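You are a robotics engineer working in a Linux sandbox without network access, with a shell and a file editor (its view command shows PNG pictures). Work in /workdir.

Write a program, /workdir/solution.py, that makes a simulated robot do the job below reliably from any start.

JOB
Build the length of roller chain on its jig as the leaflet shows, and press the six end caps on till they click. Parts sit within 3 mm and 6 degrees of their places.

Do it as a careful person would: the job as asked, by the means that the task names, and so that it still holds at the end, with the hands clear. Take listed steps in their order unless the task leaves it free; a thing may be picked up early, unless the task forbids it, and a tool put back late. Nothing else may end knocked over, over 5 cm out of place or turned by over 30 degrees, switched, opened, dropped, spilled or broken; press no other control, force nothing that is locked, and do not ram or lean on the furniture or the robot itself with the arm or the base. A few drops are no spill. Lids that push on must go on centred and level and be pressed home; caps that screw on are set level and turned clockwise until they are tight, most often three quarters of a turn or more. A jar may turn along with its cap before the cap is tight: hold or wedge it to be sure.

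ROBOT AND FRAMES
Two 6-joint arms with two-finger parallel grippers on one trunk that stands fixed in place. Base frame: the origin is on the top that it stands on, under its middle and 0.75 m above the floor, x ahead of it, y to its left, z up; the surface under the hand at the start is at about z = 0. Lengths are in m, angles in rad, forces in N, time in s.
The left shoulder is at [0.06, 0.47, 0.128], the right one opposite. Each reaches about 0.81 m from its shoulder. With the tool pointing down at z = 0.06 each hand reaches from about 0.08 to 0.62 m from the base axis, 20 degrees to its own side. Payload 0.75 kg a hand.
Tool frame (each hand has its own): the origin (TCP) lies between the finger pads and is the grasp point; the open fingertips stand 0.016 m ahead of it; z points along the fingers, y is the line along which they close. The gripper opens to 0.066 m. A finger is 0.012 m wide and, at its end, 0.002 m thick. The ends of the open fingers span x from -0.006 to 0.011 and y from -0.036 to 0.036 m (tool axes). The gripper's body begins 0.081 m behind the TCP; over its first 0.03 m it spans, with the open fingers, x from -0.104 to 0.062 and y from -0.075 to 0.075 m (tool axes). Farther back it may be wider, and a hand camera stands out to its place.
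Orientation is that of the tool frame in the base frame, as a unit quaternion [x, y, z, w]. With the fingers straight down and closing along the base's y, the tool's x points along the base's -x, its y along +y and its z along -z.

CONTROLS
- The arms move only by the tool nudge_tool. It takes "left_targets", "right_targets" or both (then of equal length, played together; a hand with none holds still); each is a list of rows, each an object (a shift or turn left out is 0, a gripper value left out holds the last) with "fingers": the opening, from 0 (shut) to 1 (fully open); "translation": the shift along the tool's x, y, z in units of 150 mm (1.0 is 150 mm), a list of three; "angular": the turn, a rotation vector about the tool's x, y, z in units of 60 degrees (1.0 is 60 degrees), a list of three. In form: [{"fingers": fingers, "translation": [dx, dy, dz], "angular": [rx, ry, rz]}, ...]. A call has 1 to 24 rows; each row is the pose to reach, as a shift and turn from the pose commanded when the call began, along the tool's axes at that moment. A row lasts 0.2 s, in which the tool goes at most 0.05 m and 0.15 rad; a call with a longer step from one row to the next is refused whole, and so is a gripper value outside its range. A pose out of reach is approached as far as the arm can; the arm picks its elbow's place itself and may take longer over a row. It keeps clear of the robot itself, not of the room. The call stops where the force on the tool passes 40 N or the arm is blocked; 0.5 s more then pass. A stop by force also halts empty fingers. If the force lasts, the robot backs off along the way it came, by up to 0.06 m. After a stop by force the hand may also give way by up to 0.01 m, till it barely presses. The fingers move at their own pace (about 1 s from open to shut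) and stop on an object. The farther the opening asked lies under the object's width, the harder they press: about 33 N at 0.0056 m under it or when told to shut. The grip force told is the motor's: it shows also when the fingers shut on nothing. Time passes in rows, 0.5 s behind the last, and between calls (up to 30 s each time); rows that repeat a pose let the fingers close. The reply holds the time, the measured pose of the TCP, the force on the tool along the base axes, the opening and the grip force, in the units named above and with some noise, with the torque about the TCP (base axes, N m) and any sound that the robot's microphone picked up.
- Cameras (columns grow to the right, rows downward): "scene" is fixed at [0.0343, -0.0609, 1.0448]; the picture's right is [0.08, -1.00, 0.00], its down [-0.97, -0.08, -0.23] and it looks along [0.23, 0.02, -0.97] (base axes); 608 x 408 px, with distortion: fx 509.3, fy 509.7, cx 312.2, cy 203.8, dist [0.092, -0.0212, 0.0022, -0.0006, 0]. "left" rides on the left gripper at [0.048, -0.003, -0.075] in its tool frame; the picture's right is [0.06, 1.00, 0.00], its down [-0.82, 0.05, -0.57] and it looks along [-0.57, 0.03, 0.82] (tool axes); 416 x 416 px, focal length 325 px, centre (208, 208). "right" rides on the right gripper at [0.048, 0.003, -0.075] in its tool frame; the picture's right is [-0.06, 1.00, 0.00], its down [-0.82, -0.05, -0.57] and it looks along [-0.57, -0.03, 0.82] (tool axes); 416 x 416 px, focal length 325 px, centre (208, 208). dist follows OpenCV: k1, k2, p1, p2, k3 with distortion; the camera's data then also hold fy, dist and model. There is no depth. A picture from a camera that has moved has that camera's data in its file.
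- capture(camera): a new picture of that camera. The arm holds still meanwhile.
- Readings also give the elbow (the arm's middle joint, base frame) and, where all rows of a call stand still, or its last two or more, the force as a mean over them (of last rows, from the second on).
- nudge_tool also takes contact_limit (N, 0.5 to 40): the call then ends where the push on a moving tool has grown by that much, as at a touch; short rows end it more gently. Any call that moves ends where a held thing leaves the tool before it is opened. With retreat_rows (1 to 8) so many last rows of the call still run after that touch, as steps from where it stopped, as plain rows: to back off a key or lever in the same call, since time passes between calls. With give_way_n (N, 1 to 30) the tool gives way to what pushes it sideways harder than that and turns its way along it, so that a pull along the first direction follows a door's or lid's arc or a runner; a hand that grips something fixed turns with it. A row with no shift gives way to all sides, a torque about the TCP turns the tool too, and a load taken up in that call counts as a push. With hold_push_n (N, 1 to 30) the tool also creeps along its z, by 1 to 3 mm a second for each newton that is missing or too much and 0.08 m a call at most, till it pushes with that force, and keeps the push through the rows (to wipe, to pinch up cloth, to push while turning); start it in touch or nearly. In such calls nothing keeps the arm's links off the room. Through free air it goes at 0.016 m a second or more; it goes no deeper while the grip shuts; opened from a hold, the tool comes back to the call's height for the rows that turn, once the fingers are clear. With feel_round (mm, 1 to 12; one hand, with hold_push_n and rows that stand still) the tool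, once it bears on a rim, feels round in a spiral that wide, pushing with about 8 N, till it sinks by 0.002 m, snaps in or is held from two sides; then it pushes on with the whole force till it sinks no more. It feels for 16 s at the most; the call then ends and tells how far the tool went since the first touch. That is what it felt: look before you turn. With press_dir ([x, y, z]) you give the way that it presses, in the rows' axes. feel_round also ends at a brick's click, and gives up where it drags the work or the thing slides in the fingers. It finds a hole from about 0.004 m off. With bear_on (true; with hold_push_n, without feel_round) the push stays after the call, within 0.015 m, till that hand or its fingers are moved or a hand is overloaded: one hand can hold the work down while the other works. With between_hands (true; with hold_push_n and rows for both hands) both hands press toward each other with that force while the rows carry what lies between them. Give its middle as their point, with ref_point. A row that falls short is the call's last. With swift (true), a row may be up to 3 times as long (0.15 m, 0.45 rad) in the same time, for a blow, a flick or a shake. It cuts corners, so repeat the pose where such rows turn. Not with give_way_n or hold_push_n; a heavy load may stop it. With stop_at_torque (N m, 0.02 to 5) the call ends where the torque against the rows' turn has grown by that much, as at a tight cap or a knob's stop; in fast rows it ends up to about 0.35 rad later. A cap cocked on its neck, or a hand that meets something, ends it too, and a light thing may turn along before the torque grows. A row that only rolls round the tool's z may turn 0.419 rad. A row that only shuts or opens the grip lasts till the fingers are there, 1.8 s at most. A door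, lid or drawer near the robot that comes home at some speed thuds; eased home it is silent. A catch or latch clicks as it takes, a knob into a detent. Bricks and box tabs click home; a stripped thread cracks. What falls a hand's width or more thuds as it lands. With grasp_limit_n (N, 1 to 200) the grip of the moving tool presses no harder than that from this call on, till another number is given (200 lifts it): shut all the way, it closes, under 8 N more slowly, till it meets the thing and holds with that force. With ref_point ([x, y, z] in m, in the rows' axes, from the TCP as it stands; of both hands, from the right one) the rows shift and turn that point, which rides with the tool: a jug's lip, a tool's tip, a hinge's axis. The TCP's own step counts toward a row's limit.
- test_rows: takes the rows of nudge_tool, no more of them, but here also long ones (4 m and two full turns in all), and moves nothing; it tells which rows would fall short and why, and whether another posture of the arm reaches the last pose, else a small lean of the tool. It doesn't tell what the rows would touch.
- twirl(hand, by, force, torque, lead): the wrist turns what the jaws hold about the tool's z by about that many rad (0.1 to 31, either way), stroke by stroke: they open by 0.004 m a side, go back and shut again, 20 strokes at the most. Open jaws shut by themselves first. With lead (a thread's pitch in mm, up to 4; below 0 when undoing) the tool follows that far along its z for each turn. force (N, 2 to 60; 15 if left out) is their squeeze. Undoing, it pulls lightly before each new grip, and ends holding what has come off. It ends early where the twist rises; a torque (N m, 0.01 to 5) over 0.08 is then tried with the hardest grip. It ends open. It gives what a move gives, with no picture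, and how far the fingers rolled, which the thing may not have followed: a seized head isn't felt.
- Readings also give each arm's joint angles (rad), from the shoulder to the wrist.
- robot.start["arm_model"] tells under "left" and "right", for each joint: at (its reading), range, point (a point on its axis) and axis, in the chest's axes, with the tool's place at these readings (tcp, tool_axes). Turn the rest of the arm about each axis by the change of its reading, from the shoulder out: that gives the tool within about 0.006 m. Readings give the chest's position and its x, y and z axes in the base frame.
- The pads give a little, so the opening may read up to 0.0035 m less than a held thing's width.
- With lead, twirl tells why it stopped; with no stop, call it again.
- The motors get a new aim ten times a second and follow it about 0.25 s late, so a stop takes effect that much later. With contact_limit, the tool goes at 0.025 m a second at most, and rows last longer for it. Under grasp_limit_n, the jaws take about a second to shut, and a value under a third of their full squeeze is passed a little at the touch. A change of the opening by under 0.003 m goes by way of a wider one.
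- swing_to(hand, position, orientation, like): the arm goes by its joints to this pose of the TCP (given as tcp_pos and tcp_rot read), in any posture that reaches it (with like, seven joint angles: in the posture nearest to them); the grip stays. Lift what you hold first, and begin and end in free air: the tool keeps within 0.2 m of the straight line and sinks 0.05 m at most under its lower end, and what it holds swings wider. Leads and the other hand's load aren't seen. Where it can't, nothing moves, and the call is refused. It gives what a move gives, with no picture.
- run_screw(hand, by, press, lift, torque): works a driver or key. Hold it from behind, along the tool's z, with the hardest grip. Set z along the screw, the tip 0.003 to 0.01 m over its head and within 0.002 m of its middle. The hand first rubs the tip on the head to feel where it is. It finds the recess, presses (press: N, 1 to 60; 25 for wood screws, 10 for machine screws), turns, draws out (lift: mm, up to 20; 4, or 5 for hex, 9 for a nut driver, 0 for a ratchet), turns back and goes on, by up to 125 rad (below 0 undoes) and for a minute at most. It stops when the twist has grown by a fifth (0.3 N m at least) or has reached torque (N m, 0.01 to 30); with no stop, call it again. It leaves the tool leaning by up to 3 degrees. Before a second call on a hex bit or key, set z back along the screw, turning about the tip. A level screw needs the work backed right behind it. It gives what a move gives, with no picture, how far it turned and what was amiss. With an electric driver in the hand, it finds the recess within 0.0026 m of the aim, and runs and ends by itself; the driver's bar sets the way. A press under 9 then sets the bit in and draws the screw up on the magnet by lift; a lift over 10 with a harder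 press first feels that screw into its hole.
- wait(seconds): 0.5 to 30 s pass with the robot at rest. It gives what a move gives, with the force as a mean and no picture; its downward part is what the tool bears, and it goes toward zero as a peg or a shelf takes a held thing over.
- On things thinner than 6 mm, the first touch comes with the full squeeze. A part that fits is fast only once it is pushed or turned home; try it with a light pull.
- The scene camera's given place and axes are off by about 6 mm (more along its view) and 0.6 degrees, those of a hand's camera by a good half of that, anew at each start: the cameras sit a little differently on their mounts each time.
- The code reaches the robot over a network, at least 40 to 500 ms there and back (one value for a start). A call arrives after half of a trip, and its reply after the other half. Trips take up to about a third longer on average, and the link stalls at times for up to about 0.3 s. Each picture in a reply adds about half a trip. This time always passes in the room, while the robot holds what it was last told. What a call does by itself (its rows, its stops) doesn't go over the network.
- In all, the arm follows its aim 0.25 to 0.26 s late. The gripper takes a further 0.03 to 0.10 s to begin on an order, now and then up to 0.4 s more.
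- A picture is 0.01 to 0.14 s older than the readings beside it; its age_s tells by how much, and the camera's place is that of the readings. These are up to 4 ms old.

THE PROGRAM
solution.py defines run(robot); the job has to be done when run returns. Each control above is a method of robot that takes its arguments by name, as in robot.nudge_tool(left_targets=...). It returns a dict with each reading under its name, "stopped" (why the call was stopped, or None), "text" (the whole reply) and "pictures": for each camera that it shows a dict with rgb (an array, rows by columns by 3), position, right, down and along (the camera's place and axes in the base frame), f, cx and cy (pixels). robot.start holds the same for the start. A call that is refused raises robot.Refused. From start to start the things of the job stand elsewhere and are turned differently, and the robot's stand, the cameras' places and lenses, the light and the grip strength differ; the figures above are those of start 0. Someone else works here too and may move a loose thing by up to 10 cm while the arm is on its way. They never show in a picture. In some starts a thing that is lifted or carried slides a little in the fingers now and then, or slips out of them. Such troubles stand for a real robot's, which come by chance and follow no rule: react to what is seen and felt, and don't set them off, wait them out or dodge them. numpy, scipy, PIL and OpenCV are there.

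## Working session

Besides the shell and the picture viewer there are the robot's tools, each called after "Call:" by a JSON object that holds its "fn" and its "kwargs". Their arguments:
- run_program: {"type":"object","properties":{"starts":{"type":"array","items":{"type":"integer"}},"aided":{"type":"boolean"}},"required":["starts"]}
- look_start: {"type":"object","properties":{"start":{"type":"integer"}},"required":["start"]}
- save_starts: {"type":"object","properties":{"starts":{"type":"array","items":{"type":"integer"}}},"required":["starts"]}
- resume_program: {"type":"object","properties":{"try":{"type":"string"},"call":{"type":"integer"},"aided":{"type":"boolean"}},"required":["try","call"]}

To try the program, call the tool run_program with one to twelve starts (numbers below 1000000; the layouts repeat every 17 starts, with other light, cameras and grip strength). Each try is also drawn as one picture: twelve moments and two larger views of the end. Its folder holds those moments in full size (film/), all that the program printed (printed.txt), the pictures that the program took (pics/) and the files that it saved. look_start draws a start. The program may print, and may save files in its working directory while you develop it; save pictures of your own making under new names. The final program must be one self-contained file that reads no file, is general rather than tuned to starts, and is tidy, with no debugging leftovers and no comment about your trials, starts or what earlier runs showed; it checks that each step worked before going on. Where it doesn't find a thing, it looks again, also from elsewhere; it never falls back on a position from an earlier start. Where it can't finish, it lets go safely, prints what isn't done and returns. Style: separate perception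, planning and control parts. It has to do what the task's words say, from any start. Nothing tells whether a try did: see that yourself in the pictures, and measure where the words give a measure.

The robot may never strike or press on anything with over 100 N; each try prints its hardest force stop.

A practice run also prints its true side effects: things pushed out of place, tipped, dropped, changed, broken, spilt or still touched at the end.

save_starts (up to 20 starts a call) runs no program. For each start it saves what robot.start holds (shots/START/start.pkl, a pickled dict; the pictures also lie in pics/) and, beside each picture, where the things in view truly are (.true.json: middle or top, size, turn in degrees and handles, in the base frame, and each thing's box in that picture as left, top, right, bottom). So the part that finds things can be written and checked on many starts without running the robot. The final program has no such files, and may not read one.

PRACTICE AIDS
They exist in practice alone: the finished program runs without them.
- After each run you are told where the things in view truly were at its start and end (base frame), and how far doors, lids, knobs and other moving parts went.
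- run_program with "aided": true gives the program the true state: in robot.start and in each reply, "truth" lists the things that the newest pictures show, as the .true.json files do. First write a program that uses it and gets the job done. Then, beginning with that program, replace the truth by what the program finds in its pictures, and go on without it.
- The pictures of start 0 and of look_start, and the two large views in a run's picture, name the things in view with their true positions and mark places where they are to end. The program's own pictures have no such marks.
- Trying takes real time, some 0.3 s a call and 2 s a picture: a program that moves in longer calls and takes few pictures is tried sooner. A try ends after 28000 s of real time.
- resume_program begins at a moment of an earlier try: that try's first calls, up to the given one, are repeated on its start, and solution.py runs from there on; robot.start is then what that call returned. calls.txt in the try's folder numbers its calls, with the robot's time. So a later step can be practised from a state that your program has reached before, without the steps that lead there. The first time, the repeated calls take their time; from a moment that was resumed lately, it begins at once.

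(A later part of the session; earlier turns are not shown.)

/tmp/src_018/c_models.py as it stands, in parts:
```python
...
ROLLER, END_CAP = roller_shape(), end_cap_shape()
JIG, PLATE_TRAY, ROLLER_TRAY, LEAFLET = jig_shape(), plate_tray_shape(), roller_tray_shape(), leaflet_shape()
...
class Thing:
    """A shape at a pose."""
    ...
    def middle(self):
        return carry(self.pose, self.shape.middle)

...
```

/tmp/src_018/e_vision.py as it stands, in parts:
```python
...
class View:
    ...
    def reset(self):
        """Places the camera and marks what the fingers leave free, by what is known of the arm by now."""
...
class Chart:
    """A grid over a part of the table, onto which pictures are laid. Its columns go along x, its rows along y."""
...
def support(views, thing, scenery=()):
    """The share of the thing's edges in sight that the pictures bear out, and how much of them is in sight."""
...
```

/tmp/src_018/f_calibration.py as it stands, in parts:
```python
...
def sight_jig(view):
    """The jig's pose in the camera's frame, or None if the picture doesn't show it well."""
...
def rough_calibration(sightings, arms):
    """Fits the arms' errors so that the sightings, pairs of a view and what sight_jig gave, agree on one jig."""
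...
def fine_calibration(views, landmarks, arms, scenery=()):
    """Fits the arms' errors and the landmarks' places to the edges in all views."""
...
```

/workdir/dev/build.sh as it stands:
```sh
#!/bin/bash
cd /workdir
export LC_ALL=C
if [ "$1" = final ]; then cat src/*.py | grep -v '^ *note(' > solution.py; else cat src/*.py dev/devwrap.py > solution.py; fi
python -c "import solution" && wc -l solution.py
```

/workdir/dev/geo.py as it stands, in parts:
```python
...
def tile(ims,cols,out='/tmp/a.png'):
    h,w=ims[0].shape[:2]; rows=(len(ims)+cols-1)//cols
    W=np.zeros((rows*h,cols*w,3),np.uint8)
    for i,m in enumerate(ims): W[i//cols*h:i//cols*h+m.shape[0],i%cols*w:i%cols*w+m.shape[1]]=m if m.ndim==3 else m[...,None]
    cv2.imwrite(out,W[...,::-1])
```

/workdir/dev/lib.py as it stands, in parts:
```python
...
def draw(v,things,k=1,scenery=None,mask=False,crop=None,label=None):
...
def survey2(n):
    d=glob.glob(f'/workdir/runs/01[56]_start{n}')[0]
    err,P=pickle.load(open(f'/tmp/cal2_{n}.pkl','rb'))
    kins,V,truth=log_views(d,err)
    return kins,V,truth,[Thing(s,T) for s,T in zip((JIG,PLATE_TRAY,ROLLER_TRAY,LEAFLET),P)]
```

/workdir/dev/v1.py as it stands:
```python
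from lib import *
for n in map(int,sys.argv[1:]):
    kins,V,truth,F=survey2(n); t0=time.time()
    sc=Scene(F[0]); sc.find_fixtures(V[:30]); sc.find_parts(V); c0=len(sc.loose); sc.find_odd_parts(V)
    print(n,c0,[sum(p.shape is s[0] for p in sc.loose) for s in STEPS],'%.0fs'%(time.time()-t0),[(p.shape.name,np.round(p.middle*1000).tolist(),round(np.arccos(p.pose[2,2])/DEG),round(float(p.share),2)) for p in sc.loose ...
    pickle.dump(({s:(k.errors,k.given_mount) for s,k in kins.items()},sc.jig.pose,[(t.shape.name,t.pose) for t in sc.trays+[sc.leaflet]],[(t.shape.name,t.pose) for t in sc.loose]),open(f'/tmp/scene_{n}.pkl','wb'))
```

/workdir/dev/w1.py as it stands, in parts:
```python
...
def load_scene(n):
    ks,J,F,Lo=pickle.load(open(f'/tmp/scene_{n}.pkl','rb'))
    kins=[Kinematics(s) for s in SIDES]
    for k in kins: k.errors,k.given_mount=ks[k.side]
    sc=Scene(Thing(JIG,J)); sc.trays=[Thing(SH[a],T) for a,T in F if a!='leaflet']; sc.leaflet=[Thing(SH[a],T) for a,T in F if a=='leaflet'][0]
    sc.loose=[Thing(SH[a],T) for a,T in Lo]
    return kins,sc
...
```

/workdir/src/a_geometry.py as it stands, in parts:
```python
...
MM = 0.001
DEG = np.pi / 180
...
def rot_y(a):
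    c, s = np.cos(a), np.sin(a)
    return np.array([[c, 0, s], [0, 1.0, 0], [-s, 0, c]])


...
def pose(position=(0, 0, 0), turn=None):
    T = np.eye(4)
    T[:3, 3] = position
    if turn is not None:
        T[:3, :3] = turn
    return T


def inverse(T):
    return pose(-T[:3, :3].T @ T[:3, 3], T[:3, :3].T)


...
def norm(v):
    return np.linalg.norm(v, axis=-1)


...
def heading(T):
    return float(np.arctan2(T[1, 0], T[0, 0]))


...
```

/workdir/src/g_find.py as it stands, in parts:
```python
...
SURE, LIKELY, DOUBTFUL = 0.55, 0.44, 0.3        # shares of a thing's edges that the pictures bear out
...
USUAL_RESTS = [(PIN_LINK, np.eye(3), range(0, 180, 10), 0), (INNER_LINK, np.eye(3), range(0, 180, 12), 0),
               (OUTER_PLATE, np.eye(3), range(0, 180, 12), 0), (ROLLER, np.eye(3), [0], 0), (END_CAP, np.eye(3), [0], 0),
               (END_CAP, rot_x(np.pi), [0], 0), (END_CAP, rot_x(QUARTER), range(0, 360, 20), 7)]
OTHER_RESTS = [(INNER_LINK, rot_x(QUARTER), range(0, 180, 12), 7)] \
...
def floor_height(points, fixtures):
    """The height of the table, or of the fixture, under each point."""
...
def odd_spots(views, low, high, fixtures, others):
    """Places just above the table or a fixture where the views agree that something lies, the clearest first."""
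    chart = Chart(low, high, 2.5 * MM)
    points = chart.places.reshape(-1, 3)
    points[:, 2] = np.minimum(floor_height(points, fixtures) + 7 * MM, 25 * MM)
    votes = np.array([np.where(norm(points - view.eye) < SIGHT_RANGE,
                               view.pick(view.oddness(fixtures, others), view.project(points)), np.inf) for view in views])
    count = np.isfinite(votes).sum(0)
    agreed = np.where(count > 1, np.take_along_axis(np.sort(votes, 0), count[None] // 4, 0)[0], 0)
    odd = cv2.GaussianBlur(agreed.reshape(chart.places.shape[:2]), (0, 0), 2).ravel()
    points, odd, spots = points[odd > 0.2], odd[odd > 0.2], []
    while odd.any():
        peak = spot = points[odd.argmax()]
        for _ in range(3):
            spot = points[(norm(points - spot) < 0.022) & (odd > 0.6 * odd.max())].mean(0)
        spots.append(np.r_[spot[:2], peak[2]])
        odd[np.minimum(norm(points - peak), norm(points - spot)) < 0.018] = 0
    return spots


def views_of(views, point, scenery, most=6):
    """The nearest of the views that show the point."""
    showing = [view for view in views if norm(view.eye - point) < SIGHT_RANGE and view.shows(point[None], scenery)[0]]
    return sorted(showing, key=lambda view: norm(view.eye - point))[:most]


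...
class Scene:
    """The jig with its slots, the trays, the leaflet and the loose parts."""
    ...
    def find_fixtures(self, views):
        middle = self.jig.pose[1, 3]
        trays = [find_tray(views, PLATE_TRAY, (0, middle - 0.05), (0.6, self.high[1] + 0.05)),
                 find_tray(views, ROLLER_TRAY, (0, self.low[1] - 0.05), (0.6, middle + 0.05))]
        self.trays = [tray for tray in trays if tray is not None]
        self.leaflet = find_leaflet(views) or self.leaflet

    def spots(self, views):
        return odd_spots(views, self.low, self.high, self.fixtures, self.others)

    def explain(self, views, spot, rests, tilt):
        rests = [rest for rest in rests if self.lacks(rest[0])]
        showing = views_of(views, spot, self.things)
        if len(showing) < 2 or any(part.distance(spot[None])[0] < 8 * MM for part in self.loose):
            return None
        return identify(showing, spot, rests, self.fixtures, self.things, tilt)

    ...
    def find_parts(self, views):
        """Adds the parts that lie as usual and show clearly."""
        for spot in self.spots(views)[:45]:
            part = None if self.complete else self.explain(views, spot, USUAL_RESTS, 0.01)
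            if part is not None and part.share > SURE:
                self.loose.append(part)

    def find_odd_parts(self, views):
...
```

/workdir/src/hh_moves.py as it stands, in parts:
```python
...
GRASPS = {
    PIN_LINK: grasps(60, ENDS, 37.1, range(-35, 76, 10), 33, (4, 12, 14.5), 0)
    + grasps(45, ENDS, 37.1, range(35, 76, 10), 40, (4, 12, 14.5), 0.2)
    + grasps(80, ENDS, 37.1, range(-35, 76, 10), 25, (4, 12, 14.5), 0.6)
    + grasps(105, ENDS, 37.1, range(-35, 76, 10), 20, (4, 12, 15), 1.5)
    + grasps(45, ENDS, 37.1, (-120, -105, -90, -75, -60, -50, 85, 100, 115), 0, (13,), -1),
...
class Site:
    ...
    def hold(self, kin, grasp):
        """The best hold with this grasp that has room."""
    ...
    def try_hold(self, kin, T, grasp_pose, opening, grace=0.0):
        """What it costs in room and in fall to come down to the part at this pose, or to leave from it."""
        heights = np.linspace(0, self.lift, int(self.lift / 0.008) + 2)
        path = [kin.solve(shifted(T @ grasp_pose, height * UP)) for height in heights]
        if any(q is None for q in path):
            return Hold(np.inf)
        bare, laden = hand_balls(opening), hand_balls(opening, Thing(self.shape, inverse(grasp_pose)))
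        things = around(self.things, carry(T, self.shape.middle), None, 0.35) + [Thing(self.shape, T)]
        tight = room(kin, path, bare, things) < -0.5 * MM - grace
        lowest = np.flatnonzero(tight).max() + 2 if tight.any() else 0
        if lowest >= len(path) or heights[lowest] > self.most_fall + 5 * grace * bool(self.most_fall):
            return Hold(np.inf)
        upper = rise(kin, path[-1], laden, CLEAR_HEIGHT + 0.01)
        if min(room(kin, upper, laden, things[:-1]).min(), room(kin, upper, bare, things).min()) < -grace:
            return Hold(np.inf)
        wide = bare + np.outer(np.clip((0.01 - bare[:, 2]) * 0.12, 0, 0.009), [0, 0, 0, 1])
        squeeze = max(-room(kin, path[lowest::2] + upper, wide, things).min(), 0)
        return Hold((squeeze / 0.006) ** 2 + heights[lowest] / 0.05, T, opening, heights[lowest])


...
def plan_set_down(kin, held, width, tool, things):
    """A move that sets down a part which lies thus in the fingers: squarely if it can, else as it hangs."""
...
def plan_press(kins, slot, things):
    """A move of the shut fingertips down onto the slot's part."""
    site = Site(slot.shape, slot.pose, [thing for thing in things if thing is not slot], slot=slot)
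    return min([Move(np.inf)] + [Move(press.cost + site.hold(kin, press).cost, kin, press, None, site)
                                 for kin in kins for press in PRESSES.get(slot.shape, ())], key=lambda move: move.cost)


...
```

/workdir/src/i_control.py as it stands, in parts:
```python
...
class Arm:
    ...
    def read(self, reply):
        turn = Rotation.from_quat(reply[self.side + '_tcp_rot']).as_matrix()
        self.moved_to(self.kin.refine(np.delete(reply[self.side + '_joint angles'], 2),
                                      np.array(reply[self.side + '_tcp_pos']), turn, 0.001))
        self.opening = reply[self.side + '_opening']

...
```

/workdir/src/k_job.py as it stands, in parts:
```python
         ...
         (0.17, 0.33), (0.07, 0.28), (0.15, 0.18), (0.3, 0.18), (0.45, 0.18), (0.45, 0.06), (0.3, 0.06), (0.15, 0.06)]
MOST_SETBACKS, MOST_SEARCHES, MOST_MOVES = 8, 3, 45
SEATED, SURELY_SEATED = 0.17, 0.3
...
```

```bash
cd /workdir/dev; sleep 100; cat /tmp/v1a.txt; cat > y3.py <<'EOF'
from lib import *
np.set_printoptions(precision=1); ims=[]
for n in map(int,sys.argv[1:]):
    kins,V,truth,F=survey2(n)
    sc=Scene(F[0]); sc.find_fixtures(V[:30]); sc.find_parts(V)
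    for t in truth:
        if t['name'] in ('outer plate','pin link','inner link','end cap') and not any(norm(p.middle-t['centre'])<0.012 for p in sc.loose):
            print(n,{k:v for k,v in t.items() if k in('name','centre','yaw','tilt')})
            sp=sc.spots(V); c=np.array(t['centre']); i=np.argmin([norm(s-c) for s in sp]); print(' spot',i,len(sp),sp[i]*1000)
            sh=views_of(V,sp[i],sc.things); print(' views',[v.n for v in sh])
            for R,tl in ((USUAL_RESTS,0.01),(USUAL_RESTS+OTHER_RESTS,0.12)):
                p=sc.explain(V,sp[i],R,tl); print('  ',p and (p.shape.name,p.middle*1000,round(p.share,2),round(p.evidence),np.arccos(p.pose[2,2])/DEG))
            ims+=[draw(v,[p] if p else [],3,crop=(c,240),scenery=sc.things) for v in views_of(V,c,[])[:4]]
tile(ims,4)
EOF
python y3.py 111 113
```

```text
111 {'name': 'outer plate', 'centre': [0.211, 0.263, 0.025], 'yaw': -95.0, 'tilt': 0}
 spot 0 22 [211.9 269.3  23. ]
 views []
   None
   None
113 {'name': 'pin link', 'centre': [0.408, 0.088, 0.073], 'yaw': 99.0, 'tilt': 0}
 spot 0 25 [411.   89.5   7. ]
 views [31, 86, 29, 74, 107, 82]
   ('pin link', array([409.1,  89.6,  73.4]), np.float64(0.6), 75, np.float64(0.21400273415570692))
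   ('pin link', array([408.8,  89.7,  73.9]), np.float64(0.6), 76, np.float64(0.3768356973773388))
113 {'name': 'outer plate', 'centre': [0.217, 0.35, 0.025], 'yaw': -90.0, 'tilt': 0}
 spot 2 25 [218.5 354.4  23. ]
 views []
   None
   None
113 {'name': 'inner link', 'centre': [0.389, 0.218, 0.014], 'yaw': 169.0, 'tilt': 20}
 spot 1 25 [392.9 221.5   7. ]
 views [29, 31, 20, 27, 18, 109]
   ('inner link', array([392.1, 220.8,   7.5]), np.float64(0.38), 36, np.float64(0.425927325462554))
   ('inner link', array([391. , 219.3,  14.3]), np.float64(0.64), 181, np.float64(20.176980206667636))
```

```bash
cd /workdir; cat /tmp/v1a.txt; python - <<'EOF'
def sub(f,a,b,count=1):
    p='src/'+f; s=open(p).read(); assert s.count(a)>=1,(f,a); open(p,'w').write(s.replace(a,b,count))
sub('g_find.py','''    chart = Chart(low, high, 2.5 * MM)
    points = chart.places.reshape(-1, 3)
    points[:, 2] = np.minimum(floor_height(points, fixtures) + 7 * MM, 25 * MM)
''','''    def raised(places):
        return np.column_stack([places[:, :2], np.minimum(floor_height(places, fixtures) + 7 * MM, 25 * MM)])

    chart = Chart(low, high, 2.5 * MM)
    points = raised(chart.places.reshape(-1, 3))
''')
sub('g_find.py','''        spots.append(np.r_[spot[:2], peak[2]])
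''','''        spots.append(raised(spot[None])[0])
''')
EOF
cd dev; python v1.py 111 113; cat /tmp/v1a.txt
```

```text
111 20 [3, 2, 3, 6, 6] 30s []
113 18 [3, 2, 3, 6, 6] 109s [('inner link', [391.0, 219.0, 14.0], 20, 0.64)]
102 19 [3, 2, 3, 6, 6] 41s [('inner link', [218.0, 82.0, 8.0], 91, 0.48)]
103 14 [0, 2, 0, 6, 6] 89s []
104 19 [3, 2, 3, 6, 6] 86s [('pin link', [504.0, 122.0, 4.0], 93, 0.56)]
105 20 [3, 2, 3, 6, 6] 26s []
106 20 [3, 2, 3, 6, 6] 26s []
107 13 [2, 1, 0, 6, 6] 127s [('inner link', [280.0, 312.0, 6.0], 6, 0.52), ('pin link', [70.0, 63.0, 73.0], 1, 0.53)]
108 15 [3, 2, 0, 6, 6] 142s [('inner link', [217.0, 299.0, 23.0], 3, 0.52), ('pin link', [106.0, 224.0, 77.0], 1, 0.53)]
109 18 [3, 2, 3, 6, 5] 38s [('outer plate', [226.0, 374.0, 26.0], 18, 0.5)]
110 18 [3, 2, 3, 6, 6] 136s [('pin link', [229.0, 481.0, 30.0], 74, 0.53), ('outer plate', [215.0, 493.0, 24.0], 16, 0.57)]
```

```bash
cd /workdir/dev; cat > y4.py <<'EOF'
from lib import *
np.set_printoptions(precision=1)
for n in map(int,sys.argv[1:]):
    kins,V,truth,F=survey2(n); out=[]
    for views in (V[:30],V):
        sc=Scene(F[0]); sc.find_fixtures(views)
        out.append([(t.shape.name[:5],t.middle[:2]*1000,round(heading(t.pose)/DEG),round(float(support(views,t)[0]),2)) for t in sc.trays])
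    print(n,len(V),[(f.middle[:2]*1000,round(heading(f.pose)/DEG)) for f in F[1:3]]); print('   ',out[0]); print('   ',out[1])
EOF
python y4.py 103 107 108 109
```

```text
103 50 [(array([279.3, 148.6]), -89), (array([ 322.8, -361. ]), -89)]
    [('rolle', array([ 322.7, -360.9]), -89, 0.66)]
    [('plate', array([278.9, 162.2]), -89, 0.44), ('rolle', array([ 322.7, -360.9]), -89, 0.63)]
107 50 [(array([242.8, 140.3]), -97), (array([ 265.4, -343.3]), -91)]
    [('plate', array([242.5, 139.8]), -97, 0.4), ('rolle', array([ 265.3, -343.4]), -91, 0.43)]
    [('plate', array([242.8, 140.2]), -98, 0.39), ('rolle', array([ 265.3, -343.4]), -91, 0.43)]
108 50 [(array([277.1, 230.5]), -90), (array([ 262.3, -309.9]), -101)]
    [('plate', array([276.8, 230.3]), -90, 0.59), ('rolle', array([ 262.3, -309.8]), -101, 0.57)]
    [('plate', array([276.8, 230.5]), -90, 0.63), ('rolle', array([ 262.3, -309.8]), -101, 0.58)]
109 50 [(array([234. , 308.8]), -77), (array([ 252.8, -287.4]), -92)]
    [('plate', array([234. , 308.9]), -77, 0.87), ('rolle', array([ 252.9, -287.3]), -92, 0.59)]
    [('plate', array([234. , 308.9]), -77, 0.82), ('rolle', array([ 252.8, -287.4]), -92, 0.63)]
```

```bash
cd /workdir/dev; cat > y5.py <<'EOF'
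from lib import *
np.set_printoptions(precision=1); ims=[]
for n in map(int,sys.argv[1:]):
    kins,V,truth,F=survey2(n); out=[]
    sc=Scene(F[0]); sc.find_fixtures(V); t=sc.trays[0]
    print([{k:v for k,v in x.items() if k in('name','centre','yaw','size')} for x in truth if 'tray' in x['name']])
    vs=sorted(V,key=lambda v:-support([v],t)[1])
    print([(v.n,round(float(support([v],t)[0]),2)) for v in vs[:14]])
    ims+=[draw(v,[t]) for v in (vs[0],vs[3],vs[7])]
tile(ims,3)
EOF
python y5.py 103 107 108
```

```text
[]
[(20, 0.29), (27, 0.3), (33, 0.05), (35, 0.05), (31, 0.06), (22, 0.39), (29, 0.04), (107, 0.92), (111, 0.93), (99, 0.93), (103, 0.93), (86, 0.11), (65, 0.89), (80, 0.08)]
[]
[(20, 0.32), (22, 0.22), (33, 0.77), (27, 0.26), (35, 0.24), (65, 0.26), (24, 0.22), (18, 0.28), (44, 0.43), (29, 0.93), (76, 0.59), (103, 0.09), (31, 0.95), (99, 0.16)]
[]
[(20, 0.3), (27, 0.85), (22, 0.29), (33, 0.83), (29, 0.89), (24, 0.08), (18, 0.41), (13, 0.65), (44, 0.65), (11, 0.7), (35, 0.82), (31, 0.74), (95, 0.95), (57, 0.88)]
```

View /tmp/a.png

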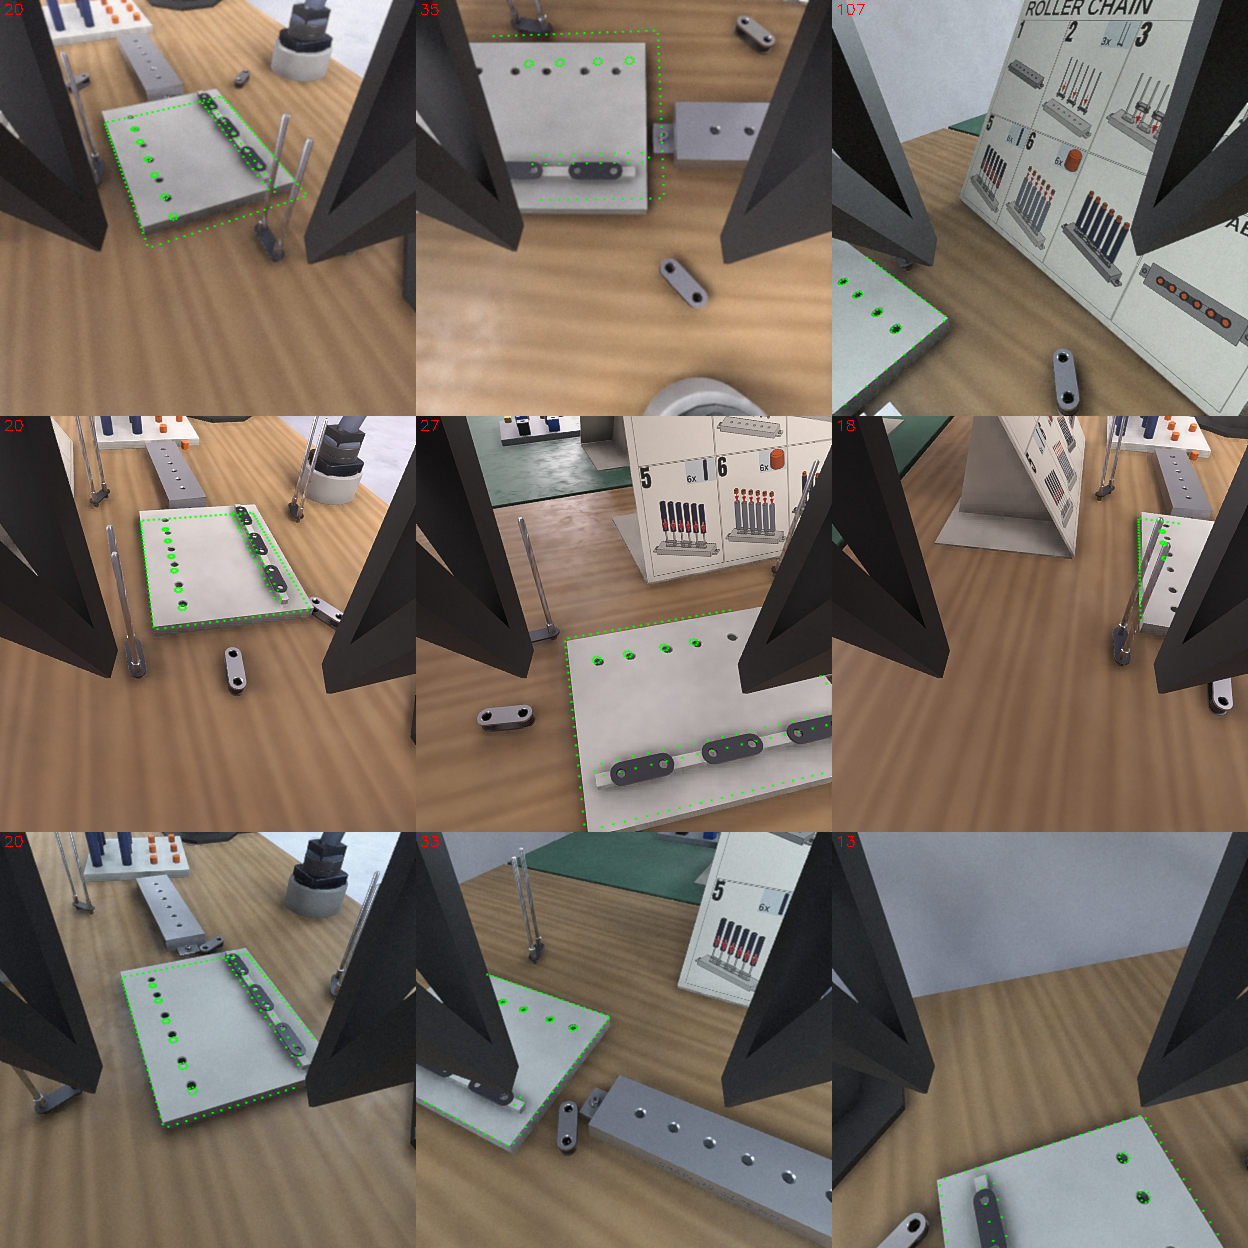

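```bash
cd /workdir/dev; cat > y6.py <<'EOF'
from lib import *
np.set_printoptions(precision=1); ims=[]
for n in map(int,sys.argv[1:]):
    kins,V,truth,F=survey2(n); K=list(kins.values()); old={s:k.errors.copy() for s,k in kins.items()}
    for k in K: k.errors=np.zeros(18)
    for v in V: v.reset()
    S=[(v,l) for v in V if abs(v.eye[1])<0.35 for l in [sight_jig(v)] if l is not None]
    jig=rough_calibration(S,K); fine_calibration(V,[jig],K)
    sc=Scene(jig); sc.find_fixtures(V); print(n,len(S),[(t.middle[:2]*1000,round(float(support(V,t)[0]),2)) for t in sc.trays])
    fine_calibration(V,sc.fixtures,K)
    print('  after',[(t.middle[:2]*1000,round(float(support(V,t)[0]),2)) for t in sc.trays])
    for s,k in kins.items(): print('  ',s,'old',old[s]*1000,'\n        new',k.errors*1000)
    for t in sc.trays: print('  ',[(v.n,round(float(a),2)) for v in V for a,b in [support([v],t)] if b>30])
    pickle.dump(({s:k.errors for s,k in kins.items()},[jig.pose]+[t.pose for t in sc.trays]+[sc.leaflet.pose]),open(f'/tmp/cal3_{n}.pkl','wb'))
EOF
python y6.py 103 107 108
```

```text
103 3 [(array([276.8, 158.5]), 0.41), (array([ 322.5, -363.8]), 0.59)]
  after [(array([277.8, 160.4]), 0.44), (array([ 322.5, -361.9]), 0.63)]
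   left old [  7.2   2.4   2.5   0.5  11.8   7.3  13.7 -20.2  18.9 -14.8  -2.6 -18.3  -0.1  -4.   -0.8   3.9  -8.6  -3.9] 
        new [  5.6   1.3   5.1  -1.3  11.    7.   16.  -20.6  17.9 -10.4  -2.8 -13.5  -0.1  -2.8   1.5  13.5 -16.   -4.6]
   right old [ -1.3  -1.9  -8.6   2.8  -1.4   0.1   9.1   9.5  -9.2 -11.3 -52.6  68.4   0.3   3.8  -0.2  -1.9  -5.4   2.6] 
        new [ -1.4  -2.6  -8.6   0.4  -1.3   0.2   9.9   7.2 -11.1 -10.4 -50.   67.9   0.3   2.5  -1.4  -4.4  -5.4   2.8]
   [(17, -0.0), (20, 0.31), (22, 0.34), (24, 0.26), (27, 0.31), (29, -0.01), (31, 0.05), (33, 0.04), (35, 0.03), (65, 0.88), (68, 0.94), (76, 0.29), (78, 0.45), (80, 0.1), (82, 0.32), (86, 0.11), (90, 0.24), (93, 0.93), (99, 0.94), (101, 0.94), (103, 0.93), (105, 0.96), (107, 0.94), (109, 0.92), (111, 0.93)]
   [(20, 0.46), (22, 0.66), (42, 0.61), (44, 0.62), (46, 0.76), (49, 0.57), (51, 0.52), (53, 0.67), (55, 0.86), (57, 0.52), (59, 0.67), (76, 0.37)]
107 3 [(array([249.6, 139.7]), 0.31), (array([ 266.2, -343.9]), 0.42)]
  after [(array([249.7, 139.3]), 0.33), (array([ 266.3, -343.6]), 0.42)]
   left old [ -2.3  -1.2  -4.   -6.    5.8   4.   25.5  33.6 -12.8 -17.5  13.5  37.   -0.5   1.3   1.6  -9.3 -14.1  -7.3] 
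        new [ -0.2  -2.1   1.8   4.7   0.5   0.2   1.1  29.9 -29.5  -4.5  24.4   9.2   0.   -1.2   2.1  -7.8  -0.2  -0.3]
   right old [-4.8  1.9 -3.8  0.1 -0.2  1.1 12.5 -4.6  6.4  3.2 20.5 36.3  0.5 -1.5 -0.3  1.5  0.9  3.6] 
        new [-4.6  1.8 -4.  -0.6 -0.9  0.6  2.3 -5.3  6.7  3.5 20.4 36.1 -0.1  1.1 -0.5 -0.5  0.7  0.7]
   [(18, 0.19), (20, 0.31), (22, 0.09), (24, 0.23), (27, 0.1), (29, 0.6), (31, 0.51), (33, 0.21), (35, 0.27), (44, 0.56), (65, 0.38), (76, 0.37), (78, 0.46), (82, 0.4), (95, 0.44), (99, 0.31), (103, 0.3), (105, 0.46), (107, 0.42), (109, 0.35), (111, 0.32)]
   [(18, -0.09), (20, -0.02), (22, -0.01), (35, 0.14), (42, 0.54), (44, 0.66), (46, 0.67), (49, 0.46), (51, 0.34), (53, 0.79), (55, 0.74), (57, 0.51), (59, 0.55)]Traceback (most recent call last):
  File "/workdir/dev/y6.py", line 14, in <module>
    pickle.dump(({s:k.errors for s,k in kins.items()},[jig.pose]+[t.pose for t in sc.trays]+[sc.leaflet.pose]),open(f'/tmp/cal3_{n}.pkl','wb'))
                                                                                             ^^^^^^^^^^^^^^^
AttributeError: 'NoneType' object has no attribute 'pose'
```

```bash
cd /workdir/dev; cat > y7.py <<'EOF'
from lib import *
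np.set_printoptions(precision=1); ims=[]
for n in map(int,sys.argv[1:]):
    kins,V,truth,F=survey2(n); print(n,set(t['name'] for t in truth))
    print([(v.n,[tuple(t['centre'][:2]) for t in v.truth if t['name']=='outer plate'][:1]) for v in V if any(t['name']=='outer plate' for t in v.truth)])
    print([(v.n,round(float(a),2),int(b)) for v in V for a,b in [support([v],F[0])] if b>30], len(JIG.rims))
    print([v.n for v in V if abs(v.eye[1])<0.35 and sight_jig(v) is not None])
EOF
python y7.py 103 107; ls -la /tmp/cal2_103.pkl /tmp/scene_103.pkl; ls ../runs/01[56]_start103 ../runs/01[56]_start107
```

```text
103 {'conveyor roller', 'outer plate', 'pin link', 'inner link', 'end cap'}
[(5, [(0.214, 0.228)]), (7, [(0.214, 0.228)]), (9, [(0.214, 0.228)]), (11, [(0.214, 0.228)]), (13, [(0.214, 0.228)]), (15, [(0.214, 0.228)]), (17, [(0.214, 0.228)]), (20, [(0.214, 0.228)]), (22, [(0.214, 0.228)]), (24, [(0.214, 0.228)]), (27, [(0.214, 0.228)]), (29, [(0.214, 0.228)]), (31, [(0.214, 0.228)]), (33, [(0.214, 0.228)]), (35, [(0.214, 0.228)]), (38, [(0.214, 0.228)]), (40, [(0.214, 0.228)]), (42, [(0.214, 0.228)]), (44, [(0.214, 0.228)]), (46, [(0.214, 0.228)]), (49, [(0.214, 0.228)]), (51, [(0.214, 0.228)]), (53, [(0.214, 0.228)]), (55, [(0.214, 0.228)]), (57, [(0.214, 0.228)]), (59, [(0.214, 0.228)]), (61, [(0.214, 0.228)]), (63, [(0.214, 0.228)]), (65, [(0.214, 0.228)]), (68, [(0.214, 0.228)]), (72, [(0.214, 0.228)]), (74, [(0.214, 0.228)]), (76, [(0.214, 0.228)]), (78, [(0.214, 0.228)]), (80, [(0.214, 0.228)]), (82, [(0.214, 0.228)]), (84, [(0.214, 0.228)]), (86, [(0.214, 0.228)]), (88, [(0.214, 0.228)]), (90, [(0.214, 0.228)]), (93, [(0.214, 0.228)]), (95, [(0.214, 0.228)]), (97, [(0.214, 0.228)]), (99, [(0.214, 0.228)]), (101, [(0.214, 0.228)]), (103, [(0.214, 0.228)]), (105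, [(0.214, 0.228)]), (107, [(0.214, 0.228)]), (109, [(0.214, 0.228)]), (111, [(0.214, 0.228)])]
[(20, 0.44, 168), (22, 0.42, 168), (33, -0.0, 85), (35, -0.02, 84), (44, 0.65, 48), (53, 0.88, 73), (57, 0.71, 100), (59, 0.84, 149), (65, 0.88, 168), (68, 0.89, 129), (88, 0.62, 33), (97, 0.92, 49)] 168
[59, 65, 68]
107 {'conveyor roller', 'outer plate', 'inner link', 'pin link', 'end cap'}
[(5, [(0.207, 0.227)]), (7, [(0.207, 0.227)]), (9, [(0.207, 0.227)]), (11, [(0.207, 0.227)]), (13, [(0.207, 0.227)]), (15, [(0.207, 0.227)]), (18, [(0.207, 0.227)]), (20, [(0.207, 0.227)]), (22, [(0.207, 0.227)]), (24, [(0.207, 0.227)]), (27, [(0.207, 0.227)]), (29, [(0.207, 0.227)]), (31, [(0.207, 0.227)]), (33, [(0.207, 0.227)]), (35, [(0.207, 0.227)]), (38, [(0.207, 0.227)]), (40, [(0.207, 0.227)]), (42, [(0.207, 0.227)]), (44, [(0.207, 0.227)]), (46, [(0.207, 0.227)]), (49, [(0.207, 0.227)]), (51, [(0.207, 0.227)]), (53, [(0.207, 0.227)]), (55, [(0.207, 0.227)]), (57, [(0.207, 0.227)]), (59, [(0.207, 0.227)]), (61, [(0.207, 0.227)]), (63, [(0.207, 0.227)]), (65, [(0.207, 0.227)]), (68, [(0.207, 0.227)]), (72, [(0.207, 0.227)]), (74, [(0.207, 0.227)]), (76, [(0.207, 0.227)]), (78, [(0.207, 0.227)]), (80, [(0.207, 0.227)]), (82, [(0.207, 0.227)]), (84, [(0.207, 0.227)]), (86, [(0.207, 0.227)]), (88, [(0.207, 0.227)]), (90, [(0.207, 0.227)]), (93, [(0.207, 0.227)]), (95, [(0.207, 0.227)]), (97, [(0.207, 0.227)]), (99, [(0.207, 0.227)]), (101, [(0.207, 0.227)]), (103, [(0.207, 0.227)]), (105, [(0.207, 0.227)]), (107, [(0.207, 0.227)]), (109, [(0.207, 0.227)]), (111, [(0.207, 0.227)])]
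[(18, 0.04, 148), (20, -0.01, 168), (22, 0.07, 168), (33, 0.06, 100), (35, 0.1, 168), (44, 0.65, 132), (53, 0.93, 53), (57, 0.81, 83), (59, 0.9, 125), (65, 0.91, 161), (68, 0.89, 128), (76, 0.08, 55), (97, 0.9, 74)] 168
[59, 65, 68]
-rw-r--r-- 1 agent agent 1131 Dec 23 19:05 /tmp/cal2_103.pkl
-rw-r--r-- 1 agent agent 3684 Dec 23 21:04 /tmp/scene_103.pkl
../runs/015_start103:
cal.pkl
calls.txt
film
film.png
log.pkl
pics
printed.txt
solution.py

../runs/015_start107:
cal.pkl
calls.txt
film
film.png
log.pkl
pics
printed.txt
solution.py
```

```bash
cd /workdir; python - <<'EOF'
def sub(f,a,b,count=1):
    p='src/'+f; s=open(p).read(); assert s.count(a)>=1,(f,a); open(p,'w').write(s.replace(a,b,count))
sub('g_find.py','''        for spot in self.spots(views)[:45]:
            part = None if self.complete else self.explain(views, spot, USUAL_RESTS, 0.01)
            if part is not None and part.share > SURE:
                self.loose.append(part)
''','''        for most in (45, 10):
            for spot in [] if self.complete else self.spots(views)[:most]:
                part = self.explain(views, spot, USUAL_RESTS, 0.01)
                if part is not None and part.share > SURE:
                    self.loose.append(part)
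''')
sub('g_find.py','''        if len(showing) < 2 or any(''','''        if not rests or len(showing) < 2 or any(''')
EOF
cd dev; cat > w3.py <<'EOF'
from w1 import *
np.set_printoptions(precision=1)
for n in map(int,sys.argv[1:]):
    kins,sc=load_scene(n)
    for s in sc.slots:
        if s.shape is not ROLLER and s.name[-1] in '12':
            s.filled=True; t0=time.time(); m=plan_press(kins,s,sc.things)
            if m.kin: h=m.end.hold(m.kin,m.grasp); print(s.name,m.kin.side,'cost %.1f lean %.0f short %.0f %.1fs'%(m.cost,np.arccos(-m.grasp.pose[2,2])/DEG,h.short*1000,time.time()-t0))
            else: print(s.name,'none')
        s.filled=True
    for s in sc.slots: s.filled=False
    for sh in GRASPS:
        for g in GRASPS[sh][4::9][:4]:
          for tilt in (0,40):
            t0=time.time(); held=Thing(sh,pose(g.pinch)@pose(turn=rot_y(tilt*DEG))@pose(-g.pinch)@inverse(g.pose)); m=plan_set_down(kins[0],held,g.width,pose([0.26,0,0.2]),sc.things)
            print(sh.name,round(np.arccos(-g.pose[2,2])/DEG),tilt,m.kin and ('%.1f'%m.cost,m.end.pose[:3,3]*1000,round(np.arccos(m.end.pose[2,2])/DEG),round(m.end.hold(m.kin,m.grasp).short*1000)),'%.1fs'%(time.time()-t0),end=' | ')
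          print()
EOF
python w3.py 115; C=2.5 python w1.py 111 110 104
```

```text
pin link 1 right cost 0.1 lean 55 short 0 0.1s
pin link 2 right cost 0.1 lean 55 short 0 0.1s
inner link 1 right cost 0.0 lean 45 short 0 0.1s
inner link 2 right cost 0.0 lean 45 short 0 0.1s
outer plate 1 right cost 0.0 lean 45 short 0 0.2s
outer plate 2 right cost 0.0 lean 45 short 0 0.1s
end cap 1 right cost 0.1 lean 10 short 0 0.1s
end cap 2 right cost 0.0 lean 0 short 0 0.1s
pin link 25 0 ('0.4', array([160.,   0.,   0.]), 0, 0) 0.2s | pin link 25 40 ('0.4', array([160.,   0.,   0.]), 0, 13) 0.1s | 
pin link 5 0 ('0.4', array([160.,   0.,   0.]), 0, 19) 0.2s | pin link 5 40 ('0.8', array([160.,   0.,   0.]), 0, 0) 0.2s | 
pin link 35 0 ('0.5', array([160.,   0.,   0.]), 0, 0) 0.1s | pin link 35 40 ('0.7', array([160.,   0.,   0.]), 0, 0) 0.2s | 
pin link 65 0 ('0.1', array([160.,   0.,   0.]), 0, 0) 0.2s | pin link 65 40 ('0.0', array([140. ,  12.4,   8.2]), 92, 0) 0.2s | 
inner link 25 0 ('0.2', array([160.,   0.,   0.]), 0, 0) 0.1s | inner link 25 40 ('0.0', array([160.,   0.,   0.]), 0, 0) 0.1s | 
inner link 15 0 ('0.0', array([160.,   0.,   0.]), 0, 0) 0.1s | inner link 15 40 ('0.3', array([160.,   0.,   0.]), 0, 13) 0.1s | 
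inner link 65 0 ('0.2', array([160. ,   7. ,   7.8]), 90, 0) 0.3s | inner link 65 40 ('0.0', array([160. ,   7. ,   7.8]), 90, 0) 0.3s | 
inner link 15 0 ('0.0', array([160.,   0.,   0.]), 0, 0) 0.1s | inner link 15 40 ('0.7', array([160.,   0.,   0.]), 0, 19) 0.1s | 
outer plate 10 0 ('0.3', array([160.,   0.,   0.]), 0, 13) 0.1s | outer plate 10 40 ('0.3', array([160.,   0.,   0.]), 0, 13) 0.1s | 
roller 25 0 ('0.0', array([160.,   0.,   0.]), 0, 0) 0.0s | roller 25 40 ('0.0', array([160.,   0.,   0.]), 0, 0) 0.0s | 
roller 15 0 ('0.0', array([160.,   0.,   0.]), 0, 0) 0.0s | roller 15 40 ('0.0', array([160.,   0.,   0.]), 0, 0) 0.0s | 
roller 65 0 ('0.0', array([160.,   0.,   0.]), 0, 0) 0.0s | roller 65 40 ('0.0', array([123.1, -36.9,  37.9]), 105, 0) 0.3s | 
end cap 20 0 ('0.0', array([160.,   0.,   0.]), 0, 0) 0.1s | end cap 20 40 ('0.0', array([160.,   0.,   0.]), 0, 0) 0.1s | 
end cap 20 0 ('0.0', array([160.,   0.,   0.]), 0, 0) 0.1s | end cap 20 40 ('0.4', array([160.,   0.,   0.]), 0, 13) 0.1s | 
end cap 150 0 ('0.4', array([144.7, -55.3,  10.4]), 103, 19) 0.3s | end cap 150 40 ('0.8', array([160. ,   6.7,  10.4]), 103, 0) 0.1s | 
end cap 135 0 ('0.9', array([160. ,   6.7,  10.4]), 103, 0) 0.1s | end cap 135 40 ('0.0', array([159.4,   0. ,  14.2]), 175, 0) 0.5s | 
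== 111 9 [0.26 0.  ]
inner link 2  left  cost 3.8 (g2.2 a0.0 b1.6) from [132. 370.   7.] to slot lean 30/30 w 16 d 13 short 78  0.4s
roller 1      right cost 2.5 (g1.3 a0.0 b1.2) from [ 345. -204.   71.] to slot lean 35/35 w 20 d 4 short 16  0.3s
5s
== 110 8 [0.26 0.1 ]
outer plate 2 left  cost 1.1 (g0.0 a0.0 b1.1) from [223. 422.  25.] to slot lean 0/0 w 16 d 12 short 55  4.1s
outer plate 3 left  cost 1.1 (g0.0 a0.0 b1.1) from [225. 353.  26.] to slot lean 0/0 w 16 d 12 short 55  4.7s
outer plate NO PLAN 4.9s [array([215., 493.,  24.])] ['outer plate 1']
19s
== 104 2 [ 0.26 -0.1 ]
pin link 2    left  cost 6.3 (g1.0 a0.1 b1.2) from [504. 122.   4.] to [104.  63.   8.] lean 12/13 w 37 d 13 short 0  26.7s
34s
```

```bash
cd /workdir; python - <<'EOF'
def sub(f,a,b,count=1):
    p='src/'+f; s=open(p).read(); assert s.count(a)>=1,(f,a); open(p,'w').write(s.replace(a,b,count))
sub('hh_moves.py','''heights[lowest] / 0.05, T, opening''','''2 * heights[lowest] / (self.most_fall + MM), T, opening''')
EOF
sed -i 's/MOST_SETBACKS, MOST_SEARCHES, MOST_MOVES = 8, 3, 45/MOST_SETBACKS, MOST_SEARCHES, MOST_MOVES = 5, 2, 45/' src/k_job.py; dev/build.sh; python -m pyflakes solution.py 2>/dev/null | head; du -sh runs; df -h /workdir | tail -1
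```

```text
2033 solution.py
1.3G	runs
/dev/vda        252G  2.8G   79G   4% /
```

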